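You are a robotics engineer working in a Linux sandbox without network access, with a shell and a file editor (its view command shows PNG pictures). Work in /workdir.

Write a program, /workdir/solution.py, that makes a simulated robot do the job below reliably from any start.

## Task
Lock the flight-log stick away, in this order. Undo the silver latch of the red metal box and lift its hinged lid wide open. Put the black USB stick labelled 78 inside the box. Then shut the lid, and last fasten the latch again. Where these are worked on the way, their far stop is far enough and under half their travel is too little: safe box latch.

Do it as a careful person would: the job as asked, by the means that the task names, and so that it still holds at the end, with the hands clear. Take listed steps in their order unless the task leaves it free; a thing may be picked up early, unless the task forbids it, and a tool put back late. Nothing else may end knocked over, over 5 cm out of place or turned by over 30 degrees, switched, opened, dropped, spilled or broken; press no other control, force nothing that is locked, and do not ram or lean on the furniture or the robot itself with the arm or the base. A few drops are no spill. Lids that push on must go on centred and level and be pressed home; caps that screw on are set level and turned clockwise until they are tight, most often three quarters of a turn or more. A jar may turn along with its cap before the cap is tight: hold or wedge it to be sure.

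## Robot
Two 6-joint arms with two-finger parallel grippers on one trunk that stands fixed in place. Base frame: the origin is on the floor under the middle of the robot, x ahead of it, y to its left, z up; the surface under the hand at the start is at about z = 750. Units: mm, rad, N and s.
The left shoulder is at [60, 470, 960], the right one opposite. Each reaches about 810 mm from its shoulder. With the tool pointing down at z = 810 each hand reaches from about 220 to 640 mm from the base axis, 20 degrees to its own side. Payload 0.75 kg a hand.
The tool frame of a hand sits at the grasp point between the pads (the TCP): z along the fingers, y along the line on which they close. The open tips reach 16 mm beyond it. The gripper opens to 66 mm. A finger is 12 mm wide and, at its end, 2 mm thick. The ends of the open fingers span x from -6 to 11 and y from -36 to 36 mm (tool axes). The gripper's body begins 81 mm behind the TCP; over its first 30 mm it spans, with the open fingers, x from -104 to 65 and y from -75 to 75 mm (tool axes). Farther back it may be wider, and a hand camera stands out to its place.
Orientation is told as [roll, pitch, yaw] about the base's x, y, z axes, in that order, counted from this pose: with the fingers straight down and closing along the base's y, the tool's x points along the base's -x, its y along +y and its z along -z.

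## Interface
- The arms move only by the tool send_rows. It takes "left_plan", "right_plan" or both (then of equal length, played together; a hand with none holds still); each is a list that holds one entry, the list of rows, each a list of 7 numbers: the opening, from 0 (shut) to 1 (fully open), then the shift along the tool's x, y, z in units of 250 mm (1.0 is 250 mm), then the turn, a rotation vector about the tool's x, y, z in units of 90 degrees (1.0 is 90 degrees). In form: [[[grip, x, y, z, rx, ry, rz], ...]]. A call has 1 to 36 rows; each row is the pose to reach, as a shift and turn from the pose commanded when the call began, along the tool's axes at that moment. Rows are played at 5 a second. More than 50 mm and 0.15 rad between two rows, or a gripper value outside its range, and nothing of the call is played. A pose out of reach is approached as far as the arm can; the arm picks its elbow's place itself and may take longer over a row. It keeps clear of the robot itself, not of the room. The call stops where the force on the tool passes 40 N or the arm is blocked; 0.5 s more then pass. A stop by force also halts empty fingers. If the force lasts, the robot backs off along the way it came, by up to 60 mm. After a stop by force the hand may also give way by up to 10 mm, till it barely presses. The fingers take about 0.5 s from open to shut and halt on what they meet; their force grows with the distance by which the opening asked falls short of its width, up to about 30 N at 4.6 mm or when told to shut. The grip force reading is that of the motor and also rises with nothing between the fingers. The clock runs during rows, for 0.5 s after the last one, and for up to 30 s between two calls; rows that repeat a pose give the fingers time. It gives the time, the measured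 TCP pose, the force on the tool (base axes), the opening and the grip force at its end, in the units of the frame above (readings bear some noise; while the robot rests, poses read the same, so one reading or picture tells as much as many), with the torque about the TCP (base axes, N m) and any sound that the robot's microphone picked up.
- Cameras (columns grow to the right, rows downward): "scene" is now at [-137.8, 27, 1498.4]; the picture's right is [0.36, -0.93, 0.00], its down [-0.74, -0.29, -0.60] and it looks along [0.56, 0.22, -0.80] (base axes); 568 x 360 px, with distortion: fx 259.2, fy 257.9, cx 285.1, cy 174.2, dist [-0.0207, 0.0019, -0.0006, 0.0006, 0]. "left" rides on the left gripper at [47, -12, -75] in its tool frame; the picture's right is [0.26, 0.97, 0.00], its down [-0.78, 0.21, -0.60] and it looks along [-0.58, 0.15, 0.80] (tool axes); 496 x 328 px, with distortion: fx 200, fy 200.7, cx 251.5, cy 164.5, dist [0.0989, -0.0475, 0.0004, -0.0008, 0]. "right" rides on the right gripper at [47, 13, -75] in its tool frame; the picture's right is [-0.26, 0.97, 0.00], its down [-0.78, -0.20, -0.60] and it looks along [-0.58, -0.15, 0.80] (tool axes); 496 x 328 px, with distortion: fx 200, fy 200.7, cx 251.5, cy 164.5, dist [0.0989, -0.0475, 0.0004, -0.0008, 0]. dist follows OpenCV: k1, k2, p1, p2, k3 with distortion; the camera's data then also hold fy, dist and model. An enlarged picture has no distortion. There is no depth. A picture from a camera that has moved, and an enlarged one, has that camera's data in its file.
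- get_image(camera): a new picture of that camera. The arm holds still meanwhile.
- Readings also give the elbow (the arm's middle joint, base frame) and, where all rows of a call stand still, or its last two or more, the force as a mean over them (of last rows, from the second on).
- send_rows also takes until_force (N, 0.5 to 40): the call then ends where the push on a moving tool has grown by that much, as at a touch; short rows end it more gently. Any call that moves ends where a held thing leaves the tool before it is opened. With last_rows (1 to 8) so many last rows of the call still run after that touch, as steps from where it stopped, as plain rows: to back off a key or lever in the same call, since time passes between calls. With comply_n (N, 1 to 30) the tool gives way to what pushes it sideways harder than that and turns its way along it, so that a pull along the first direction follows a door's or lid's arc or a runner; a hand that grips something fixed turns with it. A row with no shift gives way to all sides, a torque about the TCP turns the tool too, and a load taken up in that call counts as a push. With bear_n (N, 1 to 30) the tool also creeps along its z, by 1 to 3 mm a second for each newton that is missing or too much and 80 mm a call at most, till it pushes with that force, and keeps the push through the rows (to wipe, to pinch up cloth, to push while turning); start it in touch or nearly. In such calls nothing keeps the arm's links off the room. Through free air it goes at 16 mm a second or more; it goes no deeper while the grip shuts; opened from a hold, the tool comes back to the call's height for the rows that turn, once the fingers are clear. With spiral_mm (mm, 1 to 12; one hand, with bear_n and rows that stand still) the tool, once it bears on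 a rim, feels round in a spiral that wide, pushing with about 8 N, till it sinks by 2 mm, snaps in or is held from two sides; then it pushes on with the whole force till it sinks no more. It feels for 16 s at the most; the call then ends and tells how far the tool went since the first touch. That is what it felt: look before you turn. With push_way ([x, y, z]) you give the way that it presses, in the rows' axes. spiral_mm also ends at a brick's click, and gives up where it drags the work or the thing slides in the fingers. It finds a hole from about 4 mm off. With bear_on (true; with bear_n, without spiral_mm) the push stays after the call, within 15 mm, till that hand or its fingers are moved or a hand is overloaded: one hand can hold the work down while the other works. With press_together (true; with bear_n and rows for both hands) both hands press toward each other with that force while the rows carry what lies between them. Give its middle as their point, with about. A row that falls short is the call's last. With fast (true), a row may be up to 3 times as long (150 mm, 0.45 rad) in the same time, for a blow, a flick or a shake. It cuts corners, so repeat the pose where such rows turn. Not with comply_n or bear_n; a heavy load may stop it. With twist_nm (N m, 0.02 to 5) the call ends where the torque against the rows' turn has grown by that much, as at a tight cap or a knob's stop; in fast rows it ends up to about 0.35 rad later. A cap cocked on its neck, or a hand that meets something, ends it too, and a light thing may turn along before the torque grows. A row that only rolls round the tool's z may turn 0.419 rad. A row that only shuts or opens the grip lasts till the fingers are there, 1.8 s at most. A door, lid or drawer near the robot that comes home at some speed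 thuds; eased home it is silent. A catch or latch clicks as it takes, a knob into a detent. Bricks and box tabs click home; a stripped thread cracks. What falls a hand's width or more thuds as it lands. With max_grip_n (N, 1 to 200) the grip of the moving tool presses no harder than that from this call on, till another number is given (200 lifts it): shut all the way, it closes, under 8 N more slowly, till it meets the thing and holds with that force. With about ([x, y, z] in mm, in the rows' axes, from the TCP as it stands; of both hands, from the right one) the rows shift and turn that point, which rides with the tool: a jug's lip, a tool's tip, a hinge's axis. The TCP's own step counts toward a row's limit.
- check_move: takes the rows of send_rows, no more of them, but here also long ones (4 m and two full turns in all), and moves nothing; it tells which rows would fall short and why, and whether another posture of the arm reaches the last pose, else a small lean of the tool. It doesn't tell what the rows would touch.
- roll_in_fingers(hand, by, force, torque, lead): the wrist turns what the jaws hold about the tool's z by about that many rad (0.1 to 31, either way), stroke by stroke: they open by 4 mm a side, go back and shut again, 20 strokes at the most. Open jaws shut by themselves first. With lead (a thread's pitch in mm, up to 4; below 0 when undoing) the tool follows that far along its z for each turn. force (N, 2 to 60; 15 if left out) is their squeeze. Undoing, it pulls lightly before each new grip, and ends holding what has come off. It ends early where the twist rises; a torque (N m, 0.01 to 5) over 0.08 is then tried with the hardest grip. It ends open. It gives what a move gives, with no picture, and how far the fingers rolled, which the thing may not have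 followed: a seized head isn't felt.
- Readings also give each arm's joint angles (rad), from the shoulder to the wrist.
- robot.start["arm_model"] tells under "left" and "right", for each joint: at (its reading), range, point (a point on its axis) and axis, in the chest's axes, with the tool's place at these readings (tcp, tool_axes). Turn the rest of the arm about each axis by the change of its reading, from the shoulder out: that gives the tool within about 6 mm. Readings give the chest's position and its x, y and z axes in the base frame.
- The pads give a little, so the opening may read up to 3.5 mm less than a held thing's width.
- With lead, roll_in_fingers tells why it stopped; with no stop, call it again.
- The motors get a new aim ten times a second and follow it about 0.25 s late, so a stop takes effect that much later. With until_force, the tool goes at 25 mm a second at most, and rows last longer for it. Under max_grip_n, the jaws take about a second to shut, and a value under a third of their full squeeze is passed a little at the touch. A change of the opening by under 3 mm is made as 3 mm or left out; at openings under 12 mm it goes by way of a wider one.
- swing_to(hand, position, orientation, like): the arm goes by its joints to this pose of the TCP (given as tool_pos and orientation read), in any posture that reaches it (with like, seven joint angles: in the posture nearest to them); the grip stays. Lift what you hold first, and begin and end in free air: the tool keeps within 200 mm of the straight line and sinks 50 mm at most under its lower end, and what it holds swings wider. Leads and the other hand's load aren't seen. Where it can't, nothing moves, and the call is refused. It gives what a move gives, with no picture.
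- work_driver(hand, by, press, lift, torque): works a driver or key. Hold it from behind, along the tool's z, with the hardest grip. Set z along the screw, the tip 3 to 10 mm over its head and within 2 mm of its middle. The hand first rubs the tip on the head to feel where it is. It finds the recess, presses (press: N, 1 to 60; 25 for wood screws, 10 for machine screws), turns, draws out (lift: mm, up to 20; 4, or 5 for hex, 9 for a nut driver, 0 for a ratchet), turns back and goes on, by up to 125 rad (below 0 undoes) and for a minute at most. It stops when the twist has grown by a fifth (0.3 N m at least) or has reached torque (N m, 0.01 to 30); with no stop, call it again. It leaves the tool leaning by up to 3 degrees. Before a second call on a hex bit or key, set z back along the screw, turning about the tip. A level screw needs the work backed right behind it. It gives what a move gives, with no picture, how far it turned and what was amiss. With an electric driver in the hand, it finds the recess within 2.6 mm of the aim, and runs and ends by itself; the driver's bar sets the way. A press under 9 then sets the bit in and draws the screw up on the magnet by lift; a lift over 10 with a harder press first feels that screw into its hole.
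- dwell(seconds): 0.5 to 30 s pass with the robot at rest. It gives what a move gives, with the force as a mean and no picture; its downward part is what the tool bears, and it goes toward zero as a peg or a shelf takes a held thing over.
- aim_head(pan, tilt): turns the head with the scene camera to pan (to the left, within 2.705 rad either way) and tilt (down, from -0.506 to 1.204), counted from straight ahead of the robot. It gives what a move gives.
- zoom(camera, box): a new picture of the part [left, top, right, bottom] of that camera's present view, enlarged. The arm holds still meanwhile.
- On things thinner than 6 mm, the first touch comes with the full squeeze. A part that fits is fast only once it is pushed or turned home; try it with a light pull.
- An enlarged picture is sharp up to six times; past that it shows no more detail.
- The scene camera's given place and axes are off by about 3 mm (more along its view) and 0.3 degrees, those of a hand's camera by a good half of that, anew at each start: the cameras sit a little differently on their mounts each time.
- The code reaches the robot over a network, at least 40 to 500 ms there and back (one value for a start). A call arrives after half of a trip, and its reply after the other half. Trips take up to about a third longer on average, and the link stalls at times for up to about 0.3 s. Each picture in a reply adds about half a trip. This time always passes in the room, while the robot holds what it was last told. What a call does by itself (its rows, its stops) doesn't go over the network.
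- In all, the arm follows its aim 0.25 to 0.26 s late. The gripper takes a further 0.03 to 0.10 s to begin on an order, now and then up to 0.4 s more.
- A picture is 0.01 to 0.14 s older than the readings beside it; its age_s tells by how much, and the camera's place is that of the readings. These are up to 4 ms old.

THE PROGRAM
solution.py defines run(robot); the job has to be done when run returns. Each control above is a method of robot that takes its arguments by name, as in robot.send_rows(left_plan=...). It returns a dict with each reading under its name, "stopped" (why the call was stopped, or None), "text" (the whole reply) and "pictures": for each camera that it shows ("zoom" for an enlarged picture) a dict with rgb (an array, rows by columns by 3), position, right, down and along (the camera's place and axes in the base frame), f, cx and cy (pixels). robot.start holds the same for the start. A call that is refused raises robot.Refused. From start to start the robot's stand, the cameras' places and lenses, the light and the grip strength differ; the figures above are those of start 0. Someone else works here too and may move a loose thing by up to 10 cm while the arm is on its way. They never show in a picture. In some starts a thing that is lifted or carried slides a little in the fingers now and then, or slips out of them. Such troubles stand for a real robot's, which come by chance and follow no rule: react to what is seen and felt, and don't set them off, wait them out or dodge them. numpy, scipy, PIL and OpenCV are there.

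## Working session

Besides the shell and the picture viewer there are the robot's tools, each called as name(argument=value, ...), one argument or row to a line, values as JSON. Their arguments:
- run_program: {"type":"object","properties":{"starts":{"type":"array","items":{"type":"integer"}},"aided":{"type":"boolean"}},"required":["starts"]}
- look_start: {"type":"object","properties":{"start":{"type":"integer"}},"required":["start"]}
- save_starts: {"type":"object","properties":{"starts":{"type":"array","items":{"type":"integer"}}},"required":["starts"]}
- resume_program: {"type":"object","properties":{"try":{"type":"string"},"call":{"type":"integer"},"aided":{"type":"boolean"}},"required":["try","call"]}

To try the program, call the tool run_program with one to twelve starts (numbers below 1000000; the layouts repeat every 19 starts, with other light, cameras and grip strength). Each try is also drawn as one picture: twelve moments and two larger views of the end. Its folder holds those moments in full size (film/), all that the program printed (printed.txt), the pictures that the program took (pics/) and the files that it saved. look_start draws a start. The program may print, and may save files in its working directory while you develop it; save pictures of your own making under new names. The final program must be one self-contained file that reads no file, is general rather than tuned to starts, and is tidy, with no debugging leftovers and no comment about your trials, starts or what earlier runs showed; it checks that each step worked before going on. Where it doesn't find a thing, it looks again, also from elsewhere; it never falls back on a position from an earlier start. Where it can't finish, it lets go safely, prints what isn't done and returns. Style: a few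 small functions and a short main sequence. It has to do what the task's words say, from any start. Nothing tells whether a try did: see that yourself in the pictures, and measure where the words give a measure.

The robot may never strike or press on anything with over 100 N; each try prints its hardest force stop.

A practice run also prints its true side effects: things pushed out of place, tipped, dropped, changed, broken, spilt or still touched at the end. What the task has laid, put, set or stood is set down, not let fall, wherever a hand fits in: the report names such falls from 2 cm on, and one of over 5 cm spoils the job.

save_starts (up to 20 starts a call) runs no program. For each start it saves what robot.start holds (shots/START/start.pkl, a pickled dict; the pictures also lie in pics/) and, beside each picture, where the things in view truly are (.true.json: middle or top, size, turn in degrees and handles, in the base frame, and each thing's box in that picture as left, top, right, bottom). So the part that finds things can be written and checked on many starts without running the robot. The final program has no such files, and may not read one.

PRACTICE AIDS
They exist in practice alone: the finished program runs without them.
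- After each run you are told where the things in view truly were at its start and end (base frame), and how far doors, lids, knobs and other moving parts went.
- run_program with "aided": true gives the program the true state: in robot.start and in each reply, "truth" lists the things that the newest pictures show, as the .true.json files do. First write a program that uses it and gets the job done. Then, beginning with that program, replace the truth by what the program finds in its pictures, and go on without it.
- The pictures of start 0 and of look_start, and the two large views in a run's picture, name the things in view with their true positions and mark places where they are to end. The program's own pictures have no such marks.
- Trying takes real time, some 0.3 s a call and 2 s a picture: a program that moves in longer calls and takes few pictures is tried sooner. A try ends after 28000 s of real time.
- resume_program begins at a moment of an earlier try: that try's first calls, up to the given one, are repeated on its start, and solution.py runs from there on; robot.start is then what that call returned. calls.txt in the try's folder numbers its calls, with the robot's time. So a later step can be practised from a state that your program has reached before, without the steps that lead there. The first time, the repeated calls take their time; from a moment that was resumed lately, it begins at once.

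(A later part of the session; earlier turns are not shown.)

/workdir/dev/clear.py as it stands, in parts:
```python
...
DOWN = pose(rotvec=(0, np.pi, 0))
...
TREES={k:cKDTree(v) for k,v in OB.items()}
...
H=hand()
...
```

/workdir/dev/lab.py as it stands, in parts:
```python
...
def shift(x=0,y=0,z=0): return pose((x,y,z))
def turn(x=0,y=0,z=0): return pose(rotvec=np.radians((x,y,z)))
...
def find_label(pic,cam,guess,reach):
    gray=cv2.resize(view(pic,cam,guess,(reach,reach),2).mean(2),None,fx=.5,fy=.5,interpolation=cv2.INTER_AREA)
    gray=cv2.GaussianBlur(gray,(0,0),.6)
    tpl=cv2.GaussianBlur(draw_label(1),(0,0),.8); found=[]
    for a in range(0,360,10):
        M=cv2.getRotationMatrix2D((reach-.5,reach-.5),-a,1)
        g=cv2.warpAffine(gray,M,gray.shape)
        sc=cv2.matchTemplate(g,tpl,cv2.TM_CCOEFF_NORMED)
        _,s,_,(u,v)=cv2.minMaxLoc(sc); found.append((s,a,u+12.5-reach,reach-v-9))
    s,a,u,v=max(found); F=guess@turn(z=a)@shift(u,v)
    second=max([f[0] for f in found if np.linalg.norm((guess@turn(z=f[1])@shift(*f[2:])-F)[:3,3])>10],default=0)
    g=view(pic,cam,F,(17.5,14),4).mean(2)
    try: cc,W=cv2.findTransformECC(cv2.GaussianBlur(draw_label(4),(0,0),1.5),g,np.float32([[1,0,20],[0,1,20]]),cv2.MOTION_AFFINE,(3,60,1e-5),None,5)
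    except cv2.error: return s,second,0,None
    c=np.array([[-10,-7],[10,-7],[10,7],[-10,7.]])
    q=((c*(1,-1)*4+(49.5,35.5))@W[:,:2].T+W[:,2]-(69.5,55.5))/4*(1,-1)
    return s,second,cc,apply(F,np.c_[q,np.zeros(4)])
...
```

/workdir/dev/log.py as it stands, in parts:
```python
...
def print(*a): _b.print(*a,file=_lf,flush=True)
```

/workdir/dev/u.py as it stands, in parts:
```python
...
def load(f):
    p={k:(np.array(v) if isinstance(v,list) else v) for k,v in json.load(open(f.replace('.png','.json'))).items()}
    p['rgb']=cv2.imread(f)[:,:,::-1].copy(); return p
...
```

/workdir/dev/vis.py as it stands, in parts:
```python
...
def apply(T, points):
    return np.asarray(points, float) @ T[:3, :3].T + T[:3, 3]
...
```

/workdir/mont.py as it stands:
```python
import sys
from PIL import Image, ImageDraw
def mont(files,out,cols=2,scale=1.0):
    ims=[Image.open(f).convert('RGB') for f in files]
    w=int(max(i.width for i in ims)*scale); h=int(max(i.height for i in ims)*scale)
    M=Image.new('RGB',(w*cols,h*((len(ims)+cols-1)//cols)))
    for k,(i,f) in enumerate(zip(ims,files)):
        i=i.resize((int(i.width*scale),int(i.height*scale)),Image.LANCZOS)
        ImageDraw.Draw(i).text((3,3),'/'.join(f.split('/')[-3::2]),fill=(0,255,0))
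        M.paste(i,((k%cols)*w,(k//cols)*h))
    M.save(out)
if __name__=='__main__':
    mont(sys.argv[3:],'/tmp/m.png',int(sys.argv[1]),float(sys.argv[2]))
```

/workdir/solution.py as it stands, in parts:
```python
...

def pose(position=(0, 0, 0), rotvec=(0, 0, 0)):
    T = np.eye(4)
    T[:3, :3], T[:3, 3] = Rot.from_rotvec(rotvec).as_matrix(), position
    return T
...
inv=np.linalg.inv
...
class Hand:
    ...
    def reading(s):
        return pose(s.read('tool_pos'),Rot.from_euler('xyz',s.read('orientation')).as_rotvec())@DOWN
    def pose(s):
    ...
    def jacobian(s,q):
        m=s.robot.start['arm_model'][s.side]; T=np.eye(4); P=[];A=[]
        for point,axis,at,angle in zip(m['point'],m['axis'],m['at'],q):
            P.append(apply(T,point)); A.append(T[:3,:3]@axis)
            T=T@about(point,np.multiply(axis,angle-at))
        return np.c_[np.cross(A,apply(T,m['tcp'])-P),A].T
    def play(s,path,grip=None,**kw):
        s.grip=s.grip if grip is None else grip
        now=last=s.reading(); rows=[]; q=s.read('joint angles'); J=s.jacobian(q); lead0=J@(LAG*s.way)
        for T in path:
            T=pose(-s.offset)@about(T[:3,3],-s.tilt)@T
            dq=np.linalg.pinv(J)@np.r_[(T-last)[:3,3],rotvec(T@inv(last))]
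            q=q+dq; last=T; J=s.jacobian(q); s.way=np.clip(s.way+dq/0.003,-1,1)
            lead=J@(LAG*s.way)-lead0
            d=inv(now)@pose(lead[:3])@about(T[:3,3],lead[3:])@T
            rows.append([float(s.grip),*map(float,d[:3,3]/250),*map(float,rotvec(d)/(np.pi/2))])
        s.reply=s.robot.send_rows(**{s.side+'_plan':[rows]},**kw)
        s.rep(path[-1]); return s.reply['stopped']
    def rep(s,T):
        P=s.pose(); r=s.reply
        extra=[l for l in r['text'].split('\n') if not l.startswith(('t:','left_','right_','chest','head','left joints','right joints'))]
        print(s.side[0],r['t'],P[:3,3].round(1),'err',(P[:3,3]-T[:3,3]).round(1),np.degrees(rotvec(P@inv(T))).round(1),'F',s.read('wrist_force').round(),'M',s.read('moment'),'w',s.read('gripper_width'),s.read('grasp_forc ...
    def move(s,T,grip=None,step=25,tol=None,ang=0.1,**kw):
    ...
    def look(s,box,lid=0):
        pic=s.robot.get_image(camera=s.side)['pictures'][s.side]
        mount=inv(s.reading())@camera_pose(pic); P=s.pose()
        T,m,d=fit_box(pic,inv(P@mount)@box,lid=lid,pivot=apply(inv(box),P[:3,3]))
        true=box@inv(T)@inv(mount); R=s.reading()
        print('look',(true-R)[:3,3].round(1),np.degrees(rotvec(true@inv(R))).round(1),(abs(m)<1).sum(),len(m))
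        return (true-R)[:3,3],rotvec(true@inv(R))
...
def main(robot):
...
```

```bash
cd /workdir && sed -i 's/g=cv2.warpAffine(gray,M,gray.shape)/g=cv2.warpAffine(gray,M,gray.shape)+np.float32(np.indices(gray.shape).sum(0)%2*12)/' dev/lab.py && python3 dev/lab.py
```

```text
runs/006_start0
   4 zoom scene 0.91 0.71 0.967 [7.2 2.4] 0.992 1.020 -0.8 -3.1 0.2s
runs/006_start1
   4 zoom scene 0.92 0.70 0.978 [ 7.6 14.2] 0.993 1.019 -0.2 -2.2 0.2s
runs/006_start2
   4 zoom scene 0.93 0.69 0.979 [ 2.1 10.3] 0.994 1.029 0.2 -2.2 0.2s
runs/006_start3
   4 zoom scene 0.91 0.69 0.977 [8.9 1.2] 0.995 1.022 0.3 -2.4 0.2s
runs/006_start4
   4 zoom scene 0.92 0.71 0.975 [-5.   6.2] 0.990 1.021 0.2 -2.3 0.2s
runs/006_start5
   4 zoom scene 0.92 0.71 0.977 [ 1.8 -0.3] 0.997 1.015 0.3 -2.5 0.2s
runs/007_start6
   4 zoom scene 0.90 0.70 0.980 [-2.6  9.7] 0.991 1.023 0.2 -2.2 0.2s
   9 get_image right 0.87 0.48 0.817 [-4.  11.1] 1.019 1.049 2.6 -0.7 0.2s
   10 zoom right 0.95 0.56 0.983 [-3.9 10.4] 0.979 0.999 1.6 -1.0 0.2s
   13 get_image right none 0.53 0.49
   14 zoom right none 0.57 0.51
   16 get_image right none 0.55 0.58
   17 zoom right none 0.54 0.57
   19 get_image right none 0.51 0.40
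   20 zoom right none 0.58 0.52
   21 zoom scene 0.87 0.62 0.943 [-1.9  9.6] 0.973 1.006 -0.3 -0.1 0.2s
runs/007_start7
   4 zoom scene 0.93 0.71 0.982 [1.8 4.5] 0.992 1.016 0.1 -2.2 0.2s
   8 get_image right 0.80 0.63 0.834 [ 9.  16.2] 0.979 1.087 2.1 -6.6 0.2s
   9 zoom right 0.84 0.61 0.915 [ 9.3 15.6] 1.008 1.071 0.8 -2.6 0.2s
   12 get_image right none 0.52 0.00
   13 zoom right none 0.59 0.54
   15 get_image right 0.91 0.56 0.975 [ 2.  11.2] 1.034 1.078 0.7 -0.5 0.2s
   16 zoom right 0.88 0.58 0.970 [ 1.8 10.7] 1.023 1.059 0.2 -0.8 0.2s
   18 get_image right 0.90 0.56 0.973 [-0.3 10.3] 1.016 1.045 0.1 -0.9 0.2s
   19 zoom right 0.87 0.57 0.956 [-0.5 10. ] 1.011 1.027 -0.2 -1.0 0.2s
   27 get_image right 0.90 0.59 0.963 [-1.3 10.6] 1.010 1.033 0.4 -0.7 0.2s
   28 zoom right 0.86 0.56 0.940 [-1.3 10.3] 1.006 1.018 0.0 -0.9 0.2s
   29 zoom scene 0.90 0.70 0.969 [1.8 4.9] 0.987 1.003 0.3 -2.0 0.2s
   31 get_image right 0.88 0.57 0.963 [-1.3 10.3] 1.017 1.042 0.4 -0.8 0.2s
   32 zoom right 0.88 0.57 0.940 [-1.2 10. ] 1.014 1.028 0.0 -0.9 0.2s
   34 get_image right 0.90 0.68 0.969 [ 0.6 10.5] 1.027 1.056 -0.1 -0.6 0.2s
   35 zoom right 0.89 0.64 0.948 [1.3 9.9] 1.020 1.040 -0.4 -0.8 0.2s
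   37 get_image right 0.93 0.60 0.966 [1.  8.6] 1.027 1.053 -0.2 -0.8 0.2s
   38 zoom right none 0.56 0.57
   39 zoom scene 0.92 0.60 0.974 [3.4 4.6] 0.987 1.032 -0.2 -2.7 0.2s
runs/007_start8
   4 zoom scene 0.92 0.70 0.981 [-2.5  6.8] 0.984 1.009 0.2 -2.2 0.2s
   8 get_image right 0.88 0.50 0.861 [-4.5  7.1] 0.996 1.018 1.3 -2.0 0.2s
   9 zoom right 0.91 0.54 0.982 [-4.5  6.4] 0.969 0.987 0.7 -1.8 0.2s
   12 get_image right none 0.54 0.57
   13 zoom right none 0.58 0.50
   15 get_image right 0.93 0.55 0.950 [-2.2  7.9] 0.981 1.007 0.9 -1.7 0.2s
   16 zoom right 0.92 0.58 0.975 [-2.2  7.5] 0.968 0.983 0.5 -1.8 0.2s
   18 get_image right 0.94 0.57 0.973 [-1.1  7.5] 0.967 0.994 0.6 -1.7 0.2s
   19 zoom right 0.89 0.52 0.971 [-1.   7.2] 0.961 0.974 0.3 -1.8 0.2s
   27 get_image right 0.92 0.67 0.967 [0.1 8.4] 0.967 0.989 -0.0 -2.1 0.2s
   28 zoom right 0.86 0.59 0.962 [0.2 8.1] 0.958 0.970 0.5 -1.3 0.2s
   29 zoom scene 0.92 0.70 0.975 [-1.9  7.6] 0.983 1.004 0.5 -1.9 0.2s
   31 get_image right 0.92 0.64 0.970 [-0.7  7.7] 0.968 0.991 -0.1 -2.3 0.2s
   32 zoom right 0.89 0.59 0.959 [-0.7  7.4] 0.959 0.971 -0.5 -2.4 0.2s
   34 get_image right 0.95 0.56 0.968 [-0.6  7.9] 0.973 0.996 0.0 -2.0 0.2s
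   35 zoom right 0.94 0.54 0.970 [-0.5  7.8] 0.961 0.976 -0.2 -2.2 0.2s
   37 get_image right none 0.55 0.47
   38 zoom right none 0.58 0.52
   39 zoom scene 0.91 0.61 0.973 [-1.9  7.4] 0.980 0.988 -0.7 -2.7 0.2s
```

```bash
cd /workdir; cat > dev/c6.py <<'E'
import sys; sys.path.insert(0,'dev')
from clear import *
import clear as C
def grasp(S,off,yaw,bx,ay,roll):
    G=S@shift(y=off)@turn(z=yaw)@turn(y=-bx)@turn(x=ay)@turn(z=roll)@DOWN@shift(z=-13)
    return shift(z=753-apply(G,H[H[:,2]>15])[:,2].min())@G
def cl(T):
    P=apply(T,H); c={k:t.query(P,distance_upper_bound=60)[0] for k,t in TREES.items()}
    k=min(c,key=lambda k:c[k].min()); h=H[c[k].argmin()]
    part='cube' if h[0]>34 else 'hous' if h[0]<-31 else 'rail' if -111<h[2]<-80 else 'fing' if h[2]>-81 else 'body'
    return '%2d %-5s %s m%2d'%(min(60,c[k].min()),k,part,P[H[:,2]<-40,2].min()-753)
if __name__=='__main__':
  S=shift(594,-155,754)@turn(z=-4)
  for roll in (-90,90):
    for yaw in (0,-15,-30,-45):
        for bx in (0,5):
            print(roll,yaw,bx,[cl(grasp(S,-18,yaw,bx,ay,roll)) for ay in ((32,36,40) if roll<0 else (38,42,46))])
E
python3 dev/c6.py; python3 mont.py 2 1.6 runs/007_start7/pics/032_zoom.png runs/007_start7/film/{07,08}*.png runs/007_start6/pics/024_zoom.png
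```

```text
-90 0 0 [' 1 fc2   cube m34', ' 2 fc2   cube m24', ' 1 fc2   cube m15']
-90 0 5 [' 9 fc2   cube m34', '10 fc2   cube m24', '10 fc2   cube m15']
-90 -15 0 [' 1 fc2   cube m34', ' 3 fc2   cube m24', ' 8 fc2   cube m15']
-90 -15 5 [' 9 fc2   cube m34', '11 fc2   cube m24', '14 fc2   cube m15']
-90 -30 0 [' 4 fc2   cube m34', ' 8 fc2   cube m24', '14 fc2   cube m15']
-90 -30 5 ['10 fc2   cube m34', '14 fc2   cube m24', '17 fc2   cube m15']
-90 -45 0 [' 8 fc2   cube m34', '14 fc2   cube m24', '20 fc2   cube m15']
-90 -45 5 ['12 fc2   cube m34', '16 fc2   cube m24', '21 fc2   cube m15']
90 0 0 [' 0 stalk hous m28', ' 0 stalk hous m21', ' 0 stalk hous m14']
90 0 5 [' 7 stalk hous m27', ' 5 stalk hous m20', ' 3 stalk hous m14']
90 -15 0 [' 0 fc2   hous m28', ' 0 stalk hous m21', ' 1 stalk hous m14']
90 -15 5 ['11 fc2   hous m27', '11 stalk hous m20', '11 stalk hous m14']
90 -30 0 [' 1 fc2   hous m28', ' 2 stalk hous m21', ' 7 stalk hous m14']
90 -30 5 [' 7 fc2   hous m27', '13 fc2   hous m20', '18 stalk hous m14']
90 -45 0 [' 1 fc2   hous m28', ' 5 fc2   hous m21', '10 stalk hous m14']
90 -45 5 [' 5 fc2   hous m27', '12 fc2   hous m20', '20 fc2   hous m14']
```

View /tmp/m.png

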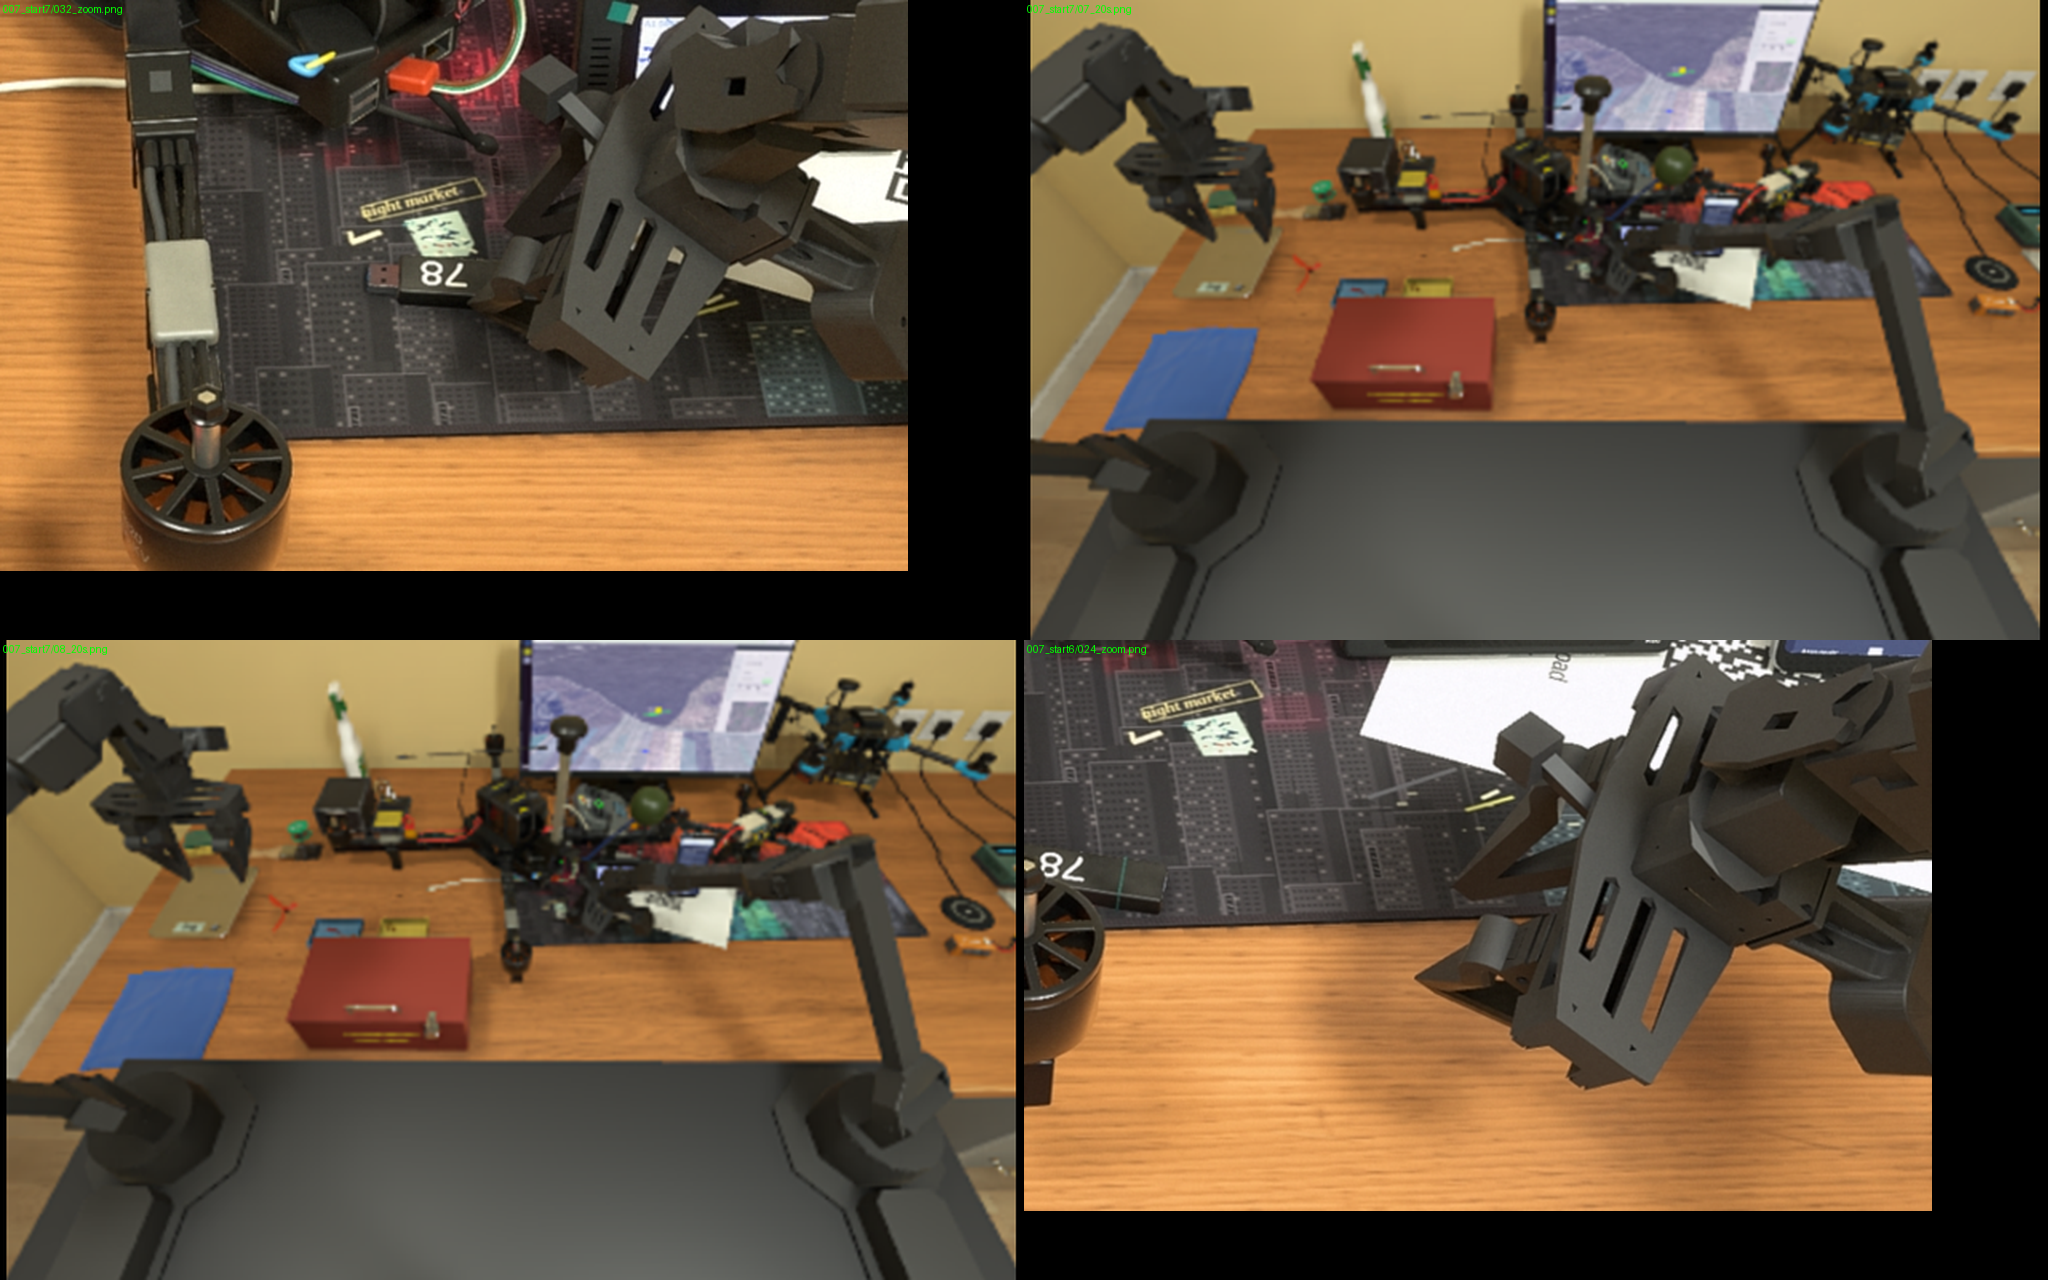

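```bash
cd /workdir && cat > dev/main.py <<'E'
"""Lock the flight-log stick away: unlatch and open the red box, put the stick in, shut and latch the box.

Poses are 4 x 4 matrices in the base frame; lengths are in mm and angles in degrees.
"""
import itertools

import cv2
import numpy as np
from numpy.linalg import inv, norm
from scipy.ndimage import map_coordinates
from scipy.optimize import least_squares
from scipy.spatial.transform import Rotation

TABLE = 750.0

# The box in its own frame: origin in the middle of the rim, x towards the hinge, z up.
BODY = np.array([[-85, -140, -100], [85, 140, 0]])
LID = np.array([[-87, -142, 0], [87, 142, 3]])
HINGE, LID_OPEN, HANDLE = (88, 0, 0), 100, (-79, 12, 33)
LATCH, LATCH_OPEN = (-98, -90, 5), -90

# The stick's frame lies in the middle of its label, x towards the plug, z up.
STICK_THICKNESS, STICK_MIDDLE = 9, -8
LABEL_CORNERS = np.array([[-10, -7, 0], [10, -7, 0], [10, 7, 0], [-10, 7, 0]])

JOINT_LAG = np.array([0.003, 0.014, 0, 0.008, 0, 0.004, 0])  # rad by which friction holds each joint back
SHOULDER = {'left': np.array([60, 470, 960]), 'right': np.array([60, -470, 960])}


class Failed(Exception):
    """A step of the job could not be done."""


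# ---------------------------------------------------------------- poses

def shift(x=0, y=0, z=0):
    pose = np.eye(4)
    pose[:3, 3] = x, y, z
    return pose


def turn(x=0, y=0, z=0, about=(0, 0, 0)):
    pose = np.eye(4)
    pose[:3, :3] = Rotation.from_rotvec(np.radians([x, y, z])).as_matrix()
    return shift(*about) @ pose @ shift(*np.negative(about))


def apply(pose, points):
    return np.asarray(points, float) @ pose[:3, :3].T + pose[:3, 3]


def place(pose):
    return pose[:3, 3]


def angles(pose):
    return np.degrees(Rotation.from_matrix(pose[:3, :3]).as_rotvec())


def bearing(pose):
    return np.degrees(np.arctan2(pose[1, 0], pose[0, 0]))


def gap(a, b):
    """Shift and turn that lead from pose a to pose b."""
    return np.r_[place(b) - place(a), angles(b @ inv(a))]


def nudge(pose, by):
    """The shift and turn `by`, taken about the origin of `pose`, as a motion of the base frame."""
    return shift(*by[:3]) @ turn(*by[3:], about=place(pose))


DOWN = turn(y=180)
REST = {'left': shift(250, 420, 1120) @ DOWN, 'right': shift(280, -450, 1120) @ DOWN}


# ---------------------------------------------------------------- seeing

class Picture:
    def __init__(self, reply, motion=np.eye(4)):
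        data, = reply['pictures'].values()
        self.rgb, self.focal = data['rgb'], data['f']
        self.lens = (np.array([[data['f'], 0, data['cx']], [0, data.get('fy', data['f']), data['cy']], [0, 0, 1.]]),
                     np.array(data.get('dist', np.zeros(5)), float))
        axes = Rotation.from_matrix(np.c_[data['right'], data['down'], data['along']])
        self.pose = motion @ shift(*data['position']) @ turn(*np.degrees(axes.as_rotvec()))

    def rays(self, pixels):
        """Unit directions in the camera's axes."""
        flat = cv2.undistortPoints(np.reshape(pixels, (-1, 1, 2)).astype(float), *self.lens)[:, 0]
        rays = np.c_[flat, np.ones(len(flat))]
        return rays / norm(rays, axis=1, keepdims=True)

    def pixels(self, points):
        points = apply(inv(self.pose), np.reshape(points, (-1, 3)))
        pixels = cv2.projectPoints(points, np.zeros(3), np.zeros(3), *self.lens)[0][:, 0]
        pixels[norm(points[:, :2], axis=1) > 1.5 * points[:, 2]] = -9
        return pixels

    def colours(self, points):
        pixels = self.pixels(points).astype(np.float32).reshape(*points.shape[:2], 2)
        return cv2.remap(self.rgb, pixels, None, cv2.INTER_LINEAR).astype(np.float32)

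    def plan(self, frame, width, height, scale):
        """Grey view from straight above of the xy plane of `frame`, with `scale` pixels to the mm."""
        x, y = np.meshgrid(*[(np.arange(size * scale) + 0.5) / scale - size / 2 for size in (width, height)])
        return self.colours(apply(frame, np.dstack([x, -y, 0 * x]))).mean(2)


def on_level(camera, rays, height):
    """Where rays of a camera meet the level plane at that height."""
    rays = rays @ camera[:3, :3].T
    return place(camera) + rays * (height - camera[2, 3]) / rays[:, 2:]


def enlarged(robot, camera, overview, point, times):
    size = np.array(overview.rgb.shape[1::-1])
    half = size / times / 2
    middle = np.clip(overview.pixels(point)[0], half, size - half)
    return robot.zoom(camera=camera, box=[int(v) for v in (*(middle - half), *(middle + half))])


def red_outline(picture):
    """Rays to the edge of the large red patches, found to a fraction of a pixel."""
    rgb = picture.rgb.astype(np.float32)
    r, g, b = cv2.split(np.log(cv2.GaussianBlur(rgb, (0, 0), 1) + 4))
    red = cv2.morphologyEx(np.uint8(r - g - 0.7 * (g - b) > 0.27), cv2.MORPH_OPEN, np.ones((3, 3)))
    patches = cv2.findContours(red, cv2.RETR_EXTERNAL, cv2.CHAIN_APPROX_NONE)[0]
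    least = max(400, 0.15 * max(map(cv2.contourArea, patches), default=0))
    patches = [p[:, 0].astype(float) for p in patches if cv2.contourArea(p) >= least]
    if not patches:
        return None
    edge = np.vstack(patches)[::2]
    across = np.vstack([np.roll(p, -3, 0) - np.roll(p, 3, 0) for p in patches])[::2, ::-1] * (-1, 1)
    across /= norm(across, axis=1, keepdims=True) + 1e-9
    probes = edge[:, None] + np.linspace(-3.5, 3.5, 15)[:, None] * across[:, None]
    colour = np.dstack([map_coordinates(c, probes.T[::-1], order=1, cval=np.nan).T for c in cv2.split(rgb)])
    inner, outer = colour[:, :2].mean(1, keepdims=True), colour[:, -2:].mean(1, keepdims=True)
    share = ((colour - outer) * (inner - outer)).sum(2) / (((inner - outer) ** 2).sum(2) + 1e-9)
    edge += across * (share.clip(-0.2, 1.2).mean(1, keepdims=True) - 0.5) * 7.5
    edge = edge[outer[:, 0, 0] > 0.5 * inner[:, 0, 0]]  # where the dark robot hides the box there is no true edge
    return picture.rays(edge) if len(edge) > 40 else None


CORNERS = np.array(list(itertools.product((0, 1), repeat=3)))
EDGES = np.array([(i, j) for i, j in itertools.combinations(range(8), 2) if abs(CORNERS[i] - CORNERS[j]).sum() == 1])


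def outside(rays, pose, block):
    """The angle in rad by which each ray passes outside a block."""
    corners = apply(pose, block[CORNERS, [0, 1, 2]])
    sides = np.cross(corners[EDGES[:, 0]], corners[EDGES[:, 1]])
    sides = np.vstack([sides, -sides]) / np.tile(norm(sides, axis=1), 2)[:, None]
    sides = sides[(sides @ corners.T).max(1) < 1e-6]
    return (rays @ sides.T).max(1, initial=-1)


def fit_outline(picture, model, spread):
    """Find the changes for which model(changes) = (camera, box, lid angle) explains the red outline.

    Returns them with the share of the outline that they explain.
    """
    rays, changes = red_outline(picture), np.zeros(len(spread))
    if rays is None:
        return changes, 0

    def miss(changes):
        camera, box, lid = model(changes)
        body = inv(camera) @ box
        return picture.focal * np.minimum(outside(rays, body, BODY), outside(rays, body @ turn(y=lid, about=HINGE), LID))

    def cost(changes, pixels):
        misses = miss(changes)
        weight = np.where(misses > 0, 2, -1)
        return np.r_[weight * np.sqrt(np.log1p((misses / weight / pixels) ** 2)), 2 * changes / spread]

    for pixels in (20, 8, 3, 1):
        changes = least_squares(cost, changes, x_scale=spread, max_nfev=15, args=(pixels,)).x
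    return changes, np.mean(abs(miss(changes)) < 1.5)


def find_box(robot):
    """The box's pose and the angle of its lid, from the scene camera."""
    for pan in (0, 0.4, -0.4):
        robot.aim_head(pan=pan, tilt=0.9)
        overview = Picture(robot.get_image(camera='scene'))
        rays = red_outline(overview)
        if rays is None:
            continue
        outline = on_level(overview.pose, rays, TABLE + 100)
        guess = shift(outline[:, 0].min() + 135, np.percentile(outline[:, 1], (5, 95)).mean(), TABLE + 100)
        picture = Picture(enlarged(robot, 'scene', overview, apply(guess, (0, 0, 30)), 2.2))
        fits = []
        for lid in (0, LID_OPEN / 2, LID_OPEN):
            def model(c):
                return picture.pose, guess @ shift(c[0], c[1]) @ turn(z=c[2]), lid + c[3]
            changes, share = fit_outline(picture, model, np.array([50, 50, 20, 20]))
            fits.append((share, *model(changes)[1:]))
        share, box, lid = max(fits, key=lambda fit: fit[0])
        if share > 0.5:
            return box, lid
    raise Failed('the red box was not found')


def latch_angle(picture, box):
    """The turn of the latch at which its tongue looks most like bare metal."""
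    tongue = np.array([(x, y, 4) for x in range(15, 27) for y in range(-4, 5)])
    turns = np.arange(LATCH_OPEN - 10, 11, 2)
    colours = picture.colours(np.array([apply(box @ shift(*LATCH) @ turn(z=a), tongue) for a in turns])) + 4
    return turns[np.log(colours[..., 0] / colours[..., 1]).mean(1).argmin()]


def draw_label(scale):
    """The white 78 on 25 x 18 mm of black, with `scale` pixels to the mm."""
    ring = np.array([(np.cos(a), np.sin(a)) for a in np.linspace(0, 2 * np.pi, 40)])
    seven = np.array([(41, 36), (109, 36), (107, 48), (88, 72), (72, 102), (63, 128), (60, 145)])
    strokes = [np.int32(s.round()) for s in (seven, ring * (29.5, 27) + (173, 59), ring * (34, 30) + (173, 115))]
    label = cv2.polylines(np.zeros((180, 250), np.float32), strokes, False, 255, 17)
    return cv2.resize(label, None, fx=scale / 10, fy=scale / 10, interpolation=cv2.INTER_AREA)


def find_label(picture, near, reach):
    """Rays to the corners of the stick's label if it lies within reach of the pose `near`, else None."""
    plan = cv2.pyrDown(picture.plan(near, 2 * reach, 2 * reach, 2))
    label = cv2.GaussianBlur(draw_label(1), (0, 0), 0.8)
    grain = np.float32(np.indices(plan.shape).sum(0) % 2 * 12)  # keeps faint patterns from matching
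    matches = []
    for angle in range(0, 360, 10):
        turned = cv2.warpAffine(plan, cv2.getRotationMatrix2D((reach - 0.5, reach - 0.5), -angle, 1), plan.shape)
        _, score, _, (u, v) = cv2.minMaxLoc(cv2.matchTemplate(turned + grain, label, cv2.TM_CCOEFF_NORMED))
        matches.append((score, angle, u + 12.5 - reach, reach - v - 9))
    score, angle, x, y = max(matches)
    frame = near @ turn(z=angle) @ shift(x, y)
    try:
        likeness, warp = cv2.findTransformECC(
            cv2.GaussianBlur(draw_label(4), (0, 0), 1.5), picture.plan(frame, 35, 28, 4),
            np.float32([[1, 0, 20], [0, 1, 20]]), cv2.MOTION_AFFINE, (3, 60, 1e-5), None, 5)
    except cv2.error:
        return None
    if score < 0.7 or likeness < 0.8:
        return None
    corners = (LABEL_CORNERS[:, :2] * (4, -4) + (49.5, 35.5)) @ warp[:, :2].T + warp[:, 2] - (69.5, 55.5)
    return picture.rays(picture.pixels(apply(frame, np.c_[corners / (4, -4), np.zeros(4)])))


def stick_pose(camera, rays, height):
    corners = on_level(camera, rays, height)
    along = corners[1] + corners[2] - corners[0] - corners[3]
    return shift(*corners.mean(0)) @ turn(z=np.degrees(np.arctan2(along[1], along[0])))


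# ---------------------------------------------------------------- moving

class Hand:
    """One arm. `error` is the shift and turn from where its motors read to where the tool truly is."""

    def __init__(self, robot, side):
        self.robot, self.side, self.reply = robot, side, robot.start
        self.opening, self.error, self.joint_ways = 66, np.zeros(6), np.zeros(7)

    def read(self, name):
        return np.array(self.reply[f'{self.side}_{name}'])

    def pose(self):
        axes = Rotation.from_euler('xyz', self.read('orientation'))
        reading = shift(*self.read('tool_pos')) @ turn(*np.degrees(axes.as_rotvec())) @ DOWN
        return nudge(reading, self.error) @ reading

    def jacobian(self, joints):
        model, pose, points, axes = self.robot.start['arm_model'][self.side], np.eye(4), [], []
        for point, axis, change in zip(model['point'], np.array(model['axis']), joints - model['at']):
            points.append(apply(pose, point))
            axes.append(pose[:3, :3] @ axis)
            pose = pose @ turn(*np.degrees(axis * change), about=point)
        return np.c_[np.cross(axes, apply(pose, model['tcp']) - points), np.degrees(axes)].T

    def play(self, path, **options):
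        """Pass through the poses, leading each joint by its lag. False if the robot stopped on the way."""
        start = last = self.pose()
        joints, rows = self.read('joint angles'), []
        jacobian = self.jacobian(joints)
        lead = jacobian @ (JOINT_LAG * self.joint_ways)
        for pose in path:
            step = np.linalg.pinv(jacobian) @ gap(last, pose)
            joints, last, self.joint_ways = joints + step, pose, np.clip(self.joint_ways + step / 0.003, -1, 1)
            jacobian = self.jacobian(joints)
            change = gap(start, pose) + jacobian @ (JOINT_LAG * self.joint_ways) - lead
            tool_axes = (turn(*-self.error[3:]) @ start)[:3, :3]
            rows.append([self.opening / 66, *change[:3] @ tool_axes / 250, *change[3:] @ start[:3, :3] / 90])
        self.reply = self.robot.send_rows(**{f'{self.side}_plan': [np.array(rows).tolist()]}, **options)
        return not self.reply['stopped']

    def move(self, goal, within=None, step=25):
        """Go straight to a pose and, given a tolerance, settle there. False if something was in the way."""
        for _ in range(4):
            start = self.pose()
            way = gap(start, goal)
            count = int(max(norm(way[:3]) / step, norm(way[3:]) / 5.5)) + 1
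            if not self.play([nudge(start, way * k / count) @ start for k in range(1, min(count, 36) + 1)]):
                return False
            miss = norm(gap(self.pose(), goal)[:3])
            if count <= 36 and (within is None or miss < within or miss > 20):
                break
        return within is None or miss < within + 4

    def fingers(self, opening):
        """Open or shut the fingers and return the width that they come to."""
        self.opening = opening
        self.play([self.pose()] * 3, max_grip_n=22)
        return self.width()

    def width(self):
        return float(self.read('gripper_width'))

    def picture(self, point=None):
        """What the hand's camera sees, enlarged about a point if one is given."""
        motion = nudge(shift(*self.read('tool_pos')), self.error)
        picture = Picture(self.robot.get_image(camera=self.side), motion)
        return picture if point is None else Picture(enlarged(self.robot, self.side, picture, point, 2), motion)

    def rest(self):
        self.move(shift(z=max(0, TABLE + 200 - self.pose()[2, 3])) @ self.pose())
        self.move(REST[self.side])


# ---------------------------------------------------------------- the box

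def face_box(hand):
    """Bring the hand over the latch and true it up by the box's outline. Returns the box, lid and latch angles."""
    for _ in range(4):
        box, lid = find_box(hand.robot)
        for height in (150, 70):
            hand.move(box @ shift(*LATCH) @ shift(z=height) @ DOWN, within=3)
            picture, tool = hand.picture(), hand.pose()
            changes, share = fit_outline(picture, lambda c: (nudge(tool, c) @ picture.pose, box, lid),
                                         np.repeat([10, 6], 3))
            if share < 0.5 or norm(changes[:3]) > height / 6:
                break
            hand.error += changes
        else:
            return box, lid, latch_angle(hand.picture(apply(box, LATCH)), box)
    raise Failed('the hand could not make out the box')


def set_latch(hand, goal):
    for tries_left in range(3, -1, -1):
        box, lid, angle = face_box(hand)
        if abs(angle - goal) <= 8:
            return
        if not tries_left:
            raise Failed('the latch could not be turned')
        knob = box @ shift(*LATCH) @ turn(z=angle) @ shift(z=25) @ DOWN
        hand.opening = 26
        if hand.move(shift(z=22) @ knob, within=1.5) and hand.move(knob, within=1.5, step=10):
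            if 1.5 < hand.fingers(0) < 9:
                sweep = goal - angle + 6 * np.sign(goal - angle)
                hand.move(turn(z=sweep, about=place(hand.pose())) @ hand.pose())
            hand.fingers(20)
        hand.move(shift(z=60) @ hand.pose())
        hand.opening = 66


def handle_grasp(box, lid):
    """The tool on the lid's handle, leaning towards its shoulder and away from the lid's edge."""
    bar = apply(turn(y=lid, about=HINGE), HANDLE)
    return box @ shift(*bar) @ turn(y=lid / 10) @ turn(x=-25) @ turn(z=-90) @ DOWN @ shift(z=-4)


def set_lid(hand, goal):
    box, lid, _ = face_box(hand)
    for _ in range(4):
        grasp = handle_grasp(box, lid)
        hand.opening = 26
        hand.move(shift(z=grasp[2, 3] + 55 - hand.pose()[2, 3]) @ hand.pose())
        if hand.move(shift(z=45) @ grasp, within=2) and hand.move(grasp, within=2, step=12):
            holding = 1.5 < hand.fingers(0) < 9
            play = shift(*gap(grasp, hand.pose())[:3])
            for part in np.array_split(np.linspace(lid, goal, 33)[1:], 4):
                holding = holding and hand.play([play @ handle_grasp(box, a) for a in part]) and hand.width() > 1.5
            hand.fingers(20)
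        hand.move(shift(z=55) @ hand.pose())
        hand.opening = 66
        hand.move(shift(*apply(box, LATCH)[:2], max(hand.pose()[2, 3], box[2, 3] + 150)) @ DOWN)
        box, lid = find_box(hand.robot)
        if abs(lid - goal) < 6:
            return
        box, lid, _ = face_box(hand)
    raise Failed('the lid could not be moved')


# ---------------------------------------------------------------- the stick

def true_up(hand, stick, sightings):
    """Correct the hand's error so that all its sightings of the label agree with the stick's pose."""
    label = apply(stick, LABEL_CORNERS)

    def cost(error):
        terms = [(error - hand.error) / np.repeat([12, 4], 3)]
        for age, (tool, camera, rays) in enumerate(reversed(sightings)):
            miss = (on_level(nudge(tool, error) @ camera, rays, stick[2, 3]) - label)[:, :2]
            terms += [miss.mean(0) / (0.5 + 0.5 * age), (miss - miss.mean(0)).ravel() / (0.3 + 0.2 * age)]
        return np.concatenate(terms)

    hand.error = least_squares(cost, hand.error).x


def grasp_at(side, stick, heading):
    """The tool with its fingertips astride the stick, on the surface under it, and pointing along `heading`."""
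    lean, along = (37, -17) if side == 'right' else (0, 0)
    end = np.sign(np.cos(np.radians(heading - bearing(stick))))
    tips = apply(stick, (STICK_MIDDLE + along * end, 0, -STICK_THICKNESS + 6 * np.sin(np.radians(lean))))
    roll, tip = (3, 0) if side == 'right' else (0, -11)
    return shift(*tips) @ turn(x=tip) @ turn(z=heading) @ turn(x=-roll) @ turn(y=-lean) @ turn(z=180) @ DOWN @ shift(z=-16)


def pick(hand, stick):
    """Close in on the stick, look by look, and grip it. Returns the stick's pose as last seen."""
    if hand.side == 'right':
        axis = (bearing(stick) + 20) % 180 - 20
        grasp = grasp_at('right', stick, np.clip(55, axis - 27, axis + 27))
        approach = [shift(-100, -15, 115) @ grasp, shift(-50, -20, 50) @ grasp, grasp @ shift(z=-32)]
    else:
        grasp = grasp_at('left', stick, (bearing(stick) - 50) % 180 + 50)
        approach = [grasp @ shift(z=-back) for back in (150, 70, 32)]
    hand.opening, sightings = 44, []
    hand.move(shift(z=max(0, hand.pose()[2, 3] - approach[0][2, 3]) / 2) @ approach[0] @ shift(z=-30))
    for pose in approach:
        if not hand.move(pose, within=3):
            break
        picture, reading = hand.picture(place(stick)), shift(*hand.read('tool_pos'))
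        rays = find_label(picture, stick, 60)
        if rays is None or norm(gap(stick, stick_pose(picture.pose, rays, stick[2, 3]))[:3]) > norm(gap(pose, grasp)[:3]) / 4:
            break
        sightings.append((reading, inv(nudge(reading, hand.error)) @ picture.pose, rays))
        true_up(hand, stick, sightings)
    else:
        hand.move(grasp @ shift(z=-14), within=2, step=10)
        hand.move(shift(z=-4) @ grasp, step=6)
        if 14 < hand.fingers(0) < 30:
            hand.move(grasp @ shift(z=-25), step=10)
            return True
        hand.fingers(44)
    for pose in reversed(approach[:len(sightings) + 1]):
        hand.move(pose)
    return False


def set_down(hand, way, pose):
    """Carry the stick through the poses of `way` and let go of it at `pose`."""
    for goal in [*way, shift(z=15) @ pose]:
        if not hand.move(goal, within=4, step=20) or hand.width() < 12:
            break
    else:
        hand.move(shift(z=-4) @ pose, step=5)
    hand.fingers(36)
    hand.move(hand.pose() @ shift(z=-30), step=15)


def find_stick(robot, hands, last):
    """The stick's pose: looked for where it was last, then all over the table."""
    height = TABLE + 2 + STICK_THICKNESS
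    spots = [shift(x, y, height) for x in (560, 300) for y in (-100, 280, -480)]
    if last is not None:
        for hand in hands:
            if hand.pose()[2, 3] < TABLE + 250:
                picture = hand.picture()
                rays = find_label(picture, last, 150)
                if rays is not None:
                    return stick_pose(picture.pose, rays, last[2, 3])
        spots.insert(0, last)
    for hand in hands:
        hand.rest()
    overview = Picture(robot.get_image(camera='scene'))
    for spot in spots:
        picture = Picture(enlarged(robot, 'scene', overview, place(spot), 4.5))
        rays = find_label(picture, spot, 260)
        if rays is not None:
            return stick_pose(picture.pose, rays, spot[2, 3])
    raise Failed('the stick was not found')


def stow_stick(left, right):
    """The right hand fetches the stick and lays it beside the box; the left, which reaches the floor, puts it in."""
    robot, stick = left.robot, None
    for _ in range(10):
        stick = find_stick(robot, (left, right), stick)
        box, _ = find_box(robot)
        if (abs(apply(inv(box), place(stick))[:2]) < BODY[1, :2]).all():
            return
        if norm(place(stick)[:2] - SHOULDER['left'][:2]) < 655:
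            right.rest()
            if pick(left, stick):
                stick = box @ shift(-6, 0, -97 + STICK_THICKNESS) @ turn(z=90)
                floor = box @ shift(-6, 0, -97) @ turn(z=-90) @ DOWN @ shift(z=-16)
                above = shift(z=130) @ floor
                set_down(left, [left.pose() @ shift(z=-110), above], floor)
                left.move(shift(z=100) @ left.pose())
        else:
            left.rest()
            if pick(right, stick):
                stick = box @ shift(-80, -285, -100 + STICK_THICKNESS) @ turn(z=140)
                beside = grasp_at('right', stick, 140)
                set_down(right, [shift(-70, -35, 5) @ right.pose(), shift(55, -55, 25) @ beside], beside)
                right.rest()
    raise Failed('the stick could not be put into the box')


def run(robot):
    left, right = Hand(robot, 'left'), Hand(robot, 'right')
    right.rest()
    set_latch(left, LATCH_OPEN)
    set_lid(left, LID_OPEN)
    stow_stick(left, right)
    set_lid(left, 0)
    set_latch(left, 0)
    left.rest()
E
cat > dev/dbg.py <<'E'


# ======== development logging (not part of the solution)
import pickle as _pk, builtins as _b, time as _t
np.set_printoptions(suppress=True,linewidth=220,precision=1)
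_lf=open('log.txt','w'); _S={'n':0,'log':[],'truth':{},'t':0}
def _p(*a): _b.print('%3d'%_S['n'],*a,file=_lf,flush=True)
class _Logged:
    def __init__(s,robot): s._r=robot; s.start=robot.start; s.Refused=robot.Refused; _S['log'].append(('start',{},robot.start))
    def __getattr__(s,n):
        f=getattr(s._r,n)
        def g(**kw):
            r=f(**kw); _S['n']+=1; _S['log'].append((n,kw,r))
            for t in r.get('truth',[]):
                if t['name'] in ('usb stick','battery safe box','safe box latch','safe box lid'):
                    v=round(t['now']) if 'now' in t else (t['centre'],t['yaw'],t['tilt'])
                    if _S['truth'].get(t['name'])!=v: _S['truth'][t['name']]=v; _p('      TRUE',t['name'],v)
            return r
        return g
def _wrap(name,show):
    f=globals()[name]
    def g(*a,**k):
        t=_t.process_time(); r=f(*a,**k); _p('   ',name,*show(r,*a,**k),'(%.1fs)'%(_t.process_time()-t)); return r
    globals()[name]=g
def _P(T): return None if T is None else np.r_[place(T),bearing(T)]
_play=Hand.play
def _play2(s,path,**k):
    r=_play(s,path,**k); P=s.pose(); e=gap(path[-1],P)
    extra=[l for l in s.reply['text'].split('\n') if l.startswith('heard')]
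    _p(s.side[0],s.reply['t'],'n%d'%len(path),place(P).round(),'e',e[:3],'%.1f'%norm(e[3:]),'F',s.read('wrist_force').round().astype(int),'w',s.width(),(s.reply['stopped'] or '')[:110],*extra); return r
Hand.play=_play2
_wrap('find_box',lambda r,*a:(_P(r[0]),'lid %.1f'%r[1]))
_fit=fit_outline
def fit_outline(p,m,s):
    r=_fit(p,m,s)
    if len(s)>4: _p('    fit',r[0],'%.2f'%r[1])
    return r
_wrap('latch_angle',lambda r,*a:(r,))
_wrap('find_label',lambda r,p,near,reach:(None if r is None else _P(stick_pose(p.pose,r,near[2,3])),))
_wrap('true_up',lambda r,h,*a:(h.error,))
_wrap('face_box',lambda r,h,*a:(h.error,))
_wrap('pick',lambda r,*a:(r,))
_run=run
def run(robot):
    robot=_Logged(robot)
    try: (globals().get('_main') or _run)(robot)
    finally: _pk.dump(_S['log'],open('log.pkl','wb'))
E
cat > dev/t1.py <<'E'
import sys,pickle,glob,time; sys.path.insert(0,'dev')
from main import *
np.set_printoptions(suppress=True,linewidth=220,precision=1)
log=pickle.load(open('runs/005_start0/log.pkl','rb'))
class Fake:
    def __init__(s,a,b): s.a,s.b=a,b
    def aim_head(s,**k): pass
    def get_image(s,**k): return s.a
    def zoom(s,**k): return s.b
sc=[r for n,k,r in log if n=='get_image' and k['camera']=='scene']
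for r in sc:
    t=time.time()
    try: b,l=find_box(Fake(r,r)); print(place(b),bearing(b).round(1),round(l,1),[x['now'] for x in r['truth'] if x['name']=='safe box lid'],round(time.time()-t,1))
    except Failed as e: print(e)
b,l=find_box(Fake(sc[-1],log[-1][2])); print(place(b),bearing(b),l)
for s in range(19):
    st=pickle.load(open(f'shots/{s}/start.pkl','rb')); r={'pictures':{'scene':st['pictures']['scene']}}
    try: b,l=find_box(Fake(r,r)); print(s,place(b),bearing(b).round(1),round(l,1))
    except Failed as e: print(s,e)
E
python3 dev/t1.py
```

```text
[377.  171.3 850. ] -0.6 47.3 [-0.0] 0.2
the red box was not found
the red box was not found
the red box was not found
the red box was not found
the red box was not found
[376.7 170.8 850. ] -0.9 29.9 [-0.0] 0.2
[378.4 171.6 850. ] -0.5 14.9 [14.8] 0.2
[379.1 172.7 850. ] -0.5 39.5 [38.9] 0.2
[378.1 172.6 850. ] -1.2 58.6 [59.0] 0.2
[378.2 172.8 850. ] -1.2 78.4 [79.0] 0.1
[378.4 173.2 850. ] 0.2 107.3 [99.4] 0.2
[378.8 172.  850. ] -0.9477770571837163 99.88586909952267
0 [376.5 170.9 850. ] -0.3 0.4
1 [322.8 235.3 850. ] 0.1 46.6
2 [321.3 180.  850. ] -0.3 49.8
3 [375.8 169.5 850. ] -0.0 22.3
4 [313.9 224.7 850. ] 0.0 46.5
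5 [320.  169.6 850. ] -0.3 49.0
6 [365.7 175.1 850. ] 0.1 2.5
7 [321.7 224.6 850. ] -0.2 50.0
8 [320.5 172.9 850. ] -0.2 29.2
9 the red box was not found
10 [319.9 176.9 850. ] -0.1 21.7
11 [316.4 220.2 850. ] -0.0 -0.2
12 [316.1 173.9 850. ] -0.6 -0.8
13 [322.8 224.  850. ] -0.1 48.8
14 [314.6 175.4 850. ] -0.4 42.9
15 [312.1 173.7 850. ] -0.1 45.5
16 [321.1 172.9 850. ] 0.3 -0.7
17 [318.7 174.1 850. ] -0.4 44.3
18 [314.8 173.1 850. ] -0.2 -2.6
```

```bash
cd /workdir && python3 - <<'E'
s=open('dev/main.py').read()
s=s.replace("return changes, np.mean(abs(miss(changes)) < 1.5)","return changes, np.mean(1 / (1 + miss(changes) ** 2))")
s=s.replace("if share > 0.5:","if share > 0.35:").replace("if share < 0.5 or","if share < 0.35 or")
open('dev/main.py','w').write(s)
s=open('dev/dbg.py').read()
s=s.replace("if len(s)>4: _p('    fit',r[0],'%.2f'%r[1])","_p('    fit',r[0],'%.2f'%r[1])")
open('dev/dbg.py','w').write(s)
E
python3 dev/t1.py | tr '\n' ';'; cat dev/main.py dev/dbg.py > solution.py
```

```text
[377.  171.3 850. ] -0.6 47.3 [-0.0] 0.2;the red box was not found;[377.1 171.5 850. ] -0.9 36.6 [-0.0] 0.2;the red box was not found;the red box was not found;the red box was not found;[376.7 170.8 850. ] -0.9 29.9 [-0.0] 0.2;[378.4 171.6 850. ] -0.5 14.9 [14.8] 0.2;[379.1 172.7 850. ] -0.5 39.5 [38.9] 0.2;[378.1 172.6 850. ] -1.2 58.6 [59.0] 0.2;[378.3 172.8 850. ] -1.2 78.4 [79.0] 0.1;[378.4 173.2 850. ] 0.2 107.3 [99.4] 0.2;[378.8 172.  850. ] -0.9477770571837163 99.88586909952267;0 [376.5 170.9 850. ] -0.3 0.4;1 [322.8 235.3 850. ] 0.1 46.6;2 [321.3 180.  850. ] -0.3 49.8;3 [375.8 169.5 850. ] -0.0 22.3;4 [313.9 224.7 850. ] 0.0 46.5;5 [319.9 168.5 850. ] 0.0 -1.1;6 [365.7 175.1 850. ] 0.1 2.5;7 [321.7 224.6 850. ] -0.2 50.0;8 [320.5 172.9 850. ] -0.2 29.2;9 [318.  228.6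 850. ] -0.3 46.9;10 [319.9 176.9 850. ] -0.1 21.7;11 [316.  221.5 850. ] -0.2 50.3;12 [316.1 173.9 850. ] -0.6 -0.8;13 [322.8 224.  850. ] -0.1 48.8;14 [314.6 175.4 850. ] -0.4 42.9;15 [312.1 173.7 850. ] -0.1 45.5;16 [321.1 172.9 850. ] 0.3 -0.7;17 [318.7 174.1 850. ] -0.4 44.3;18 [314.8 173.1 850. ] -0.2 -2.6;
```

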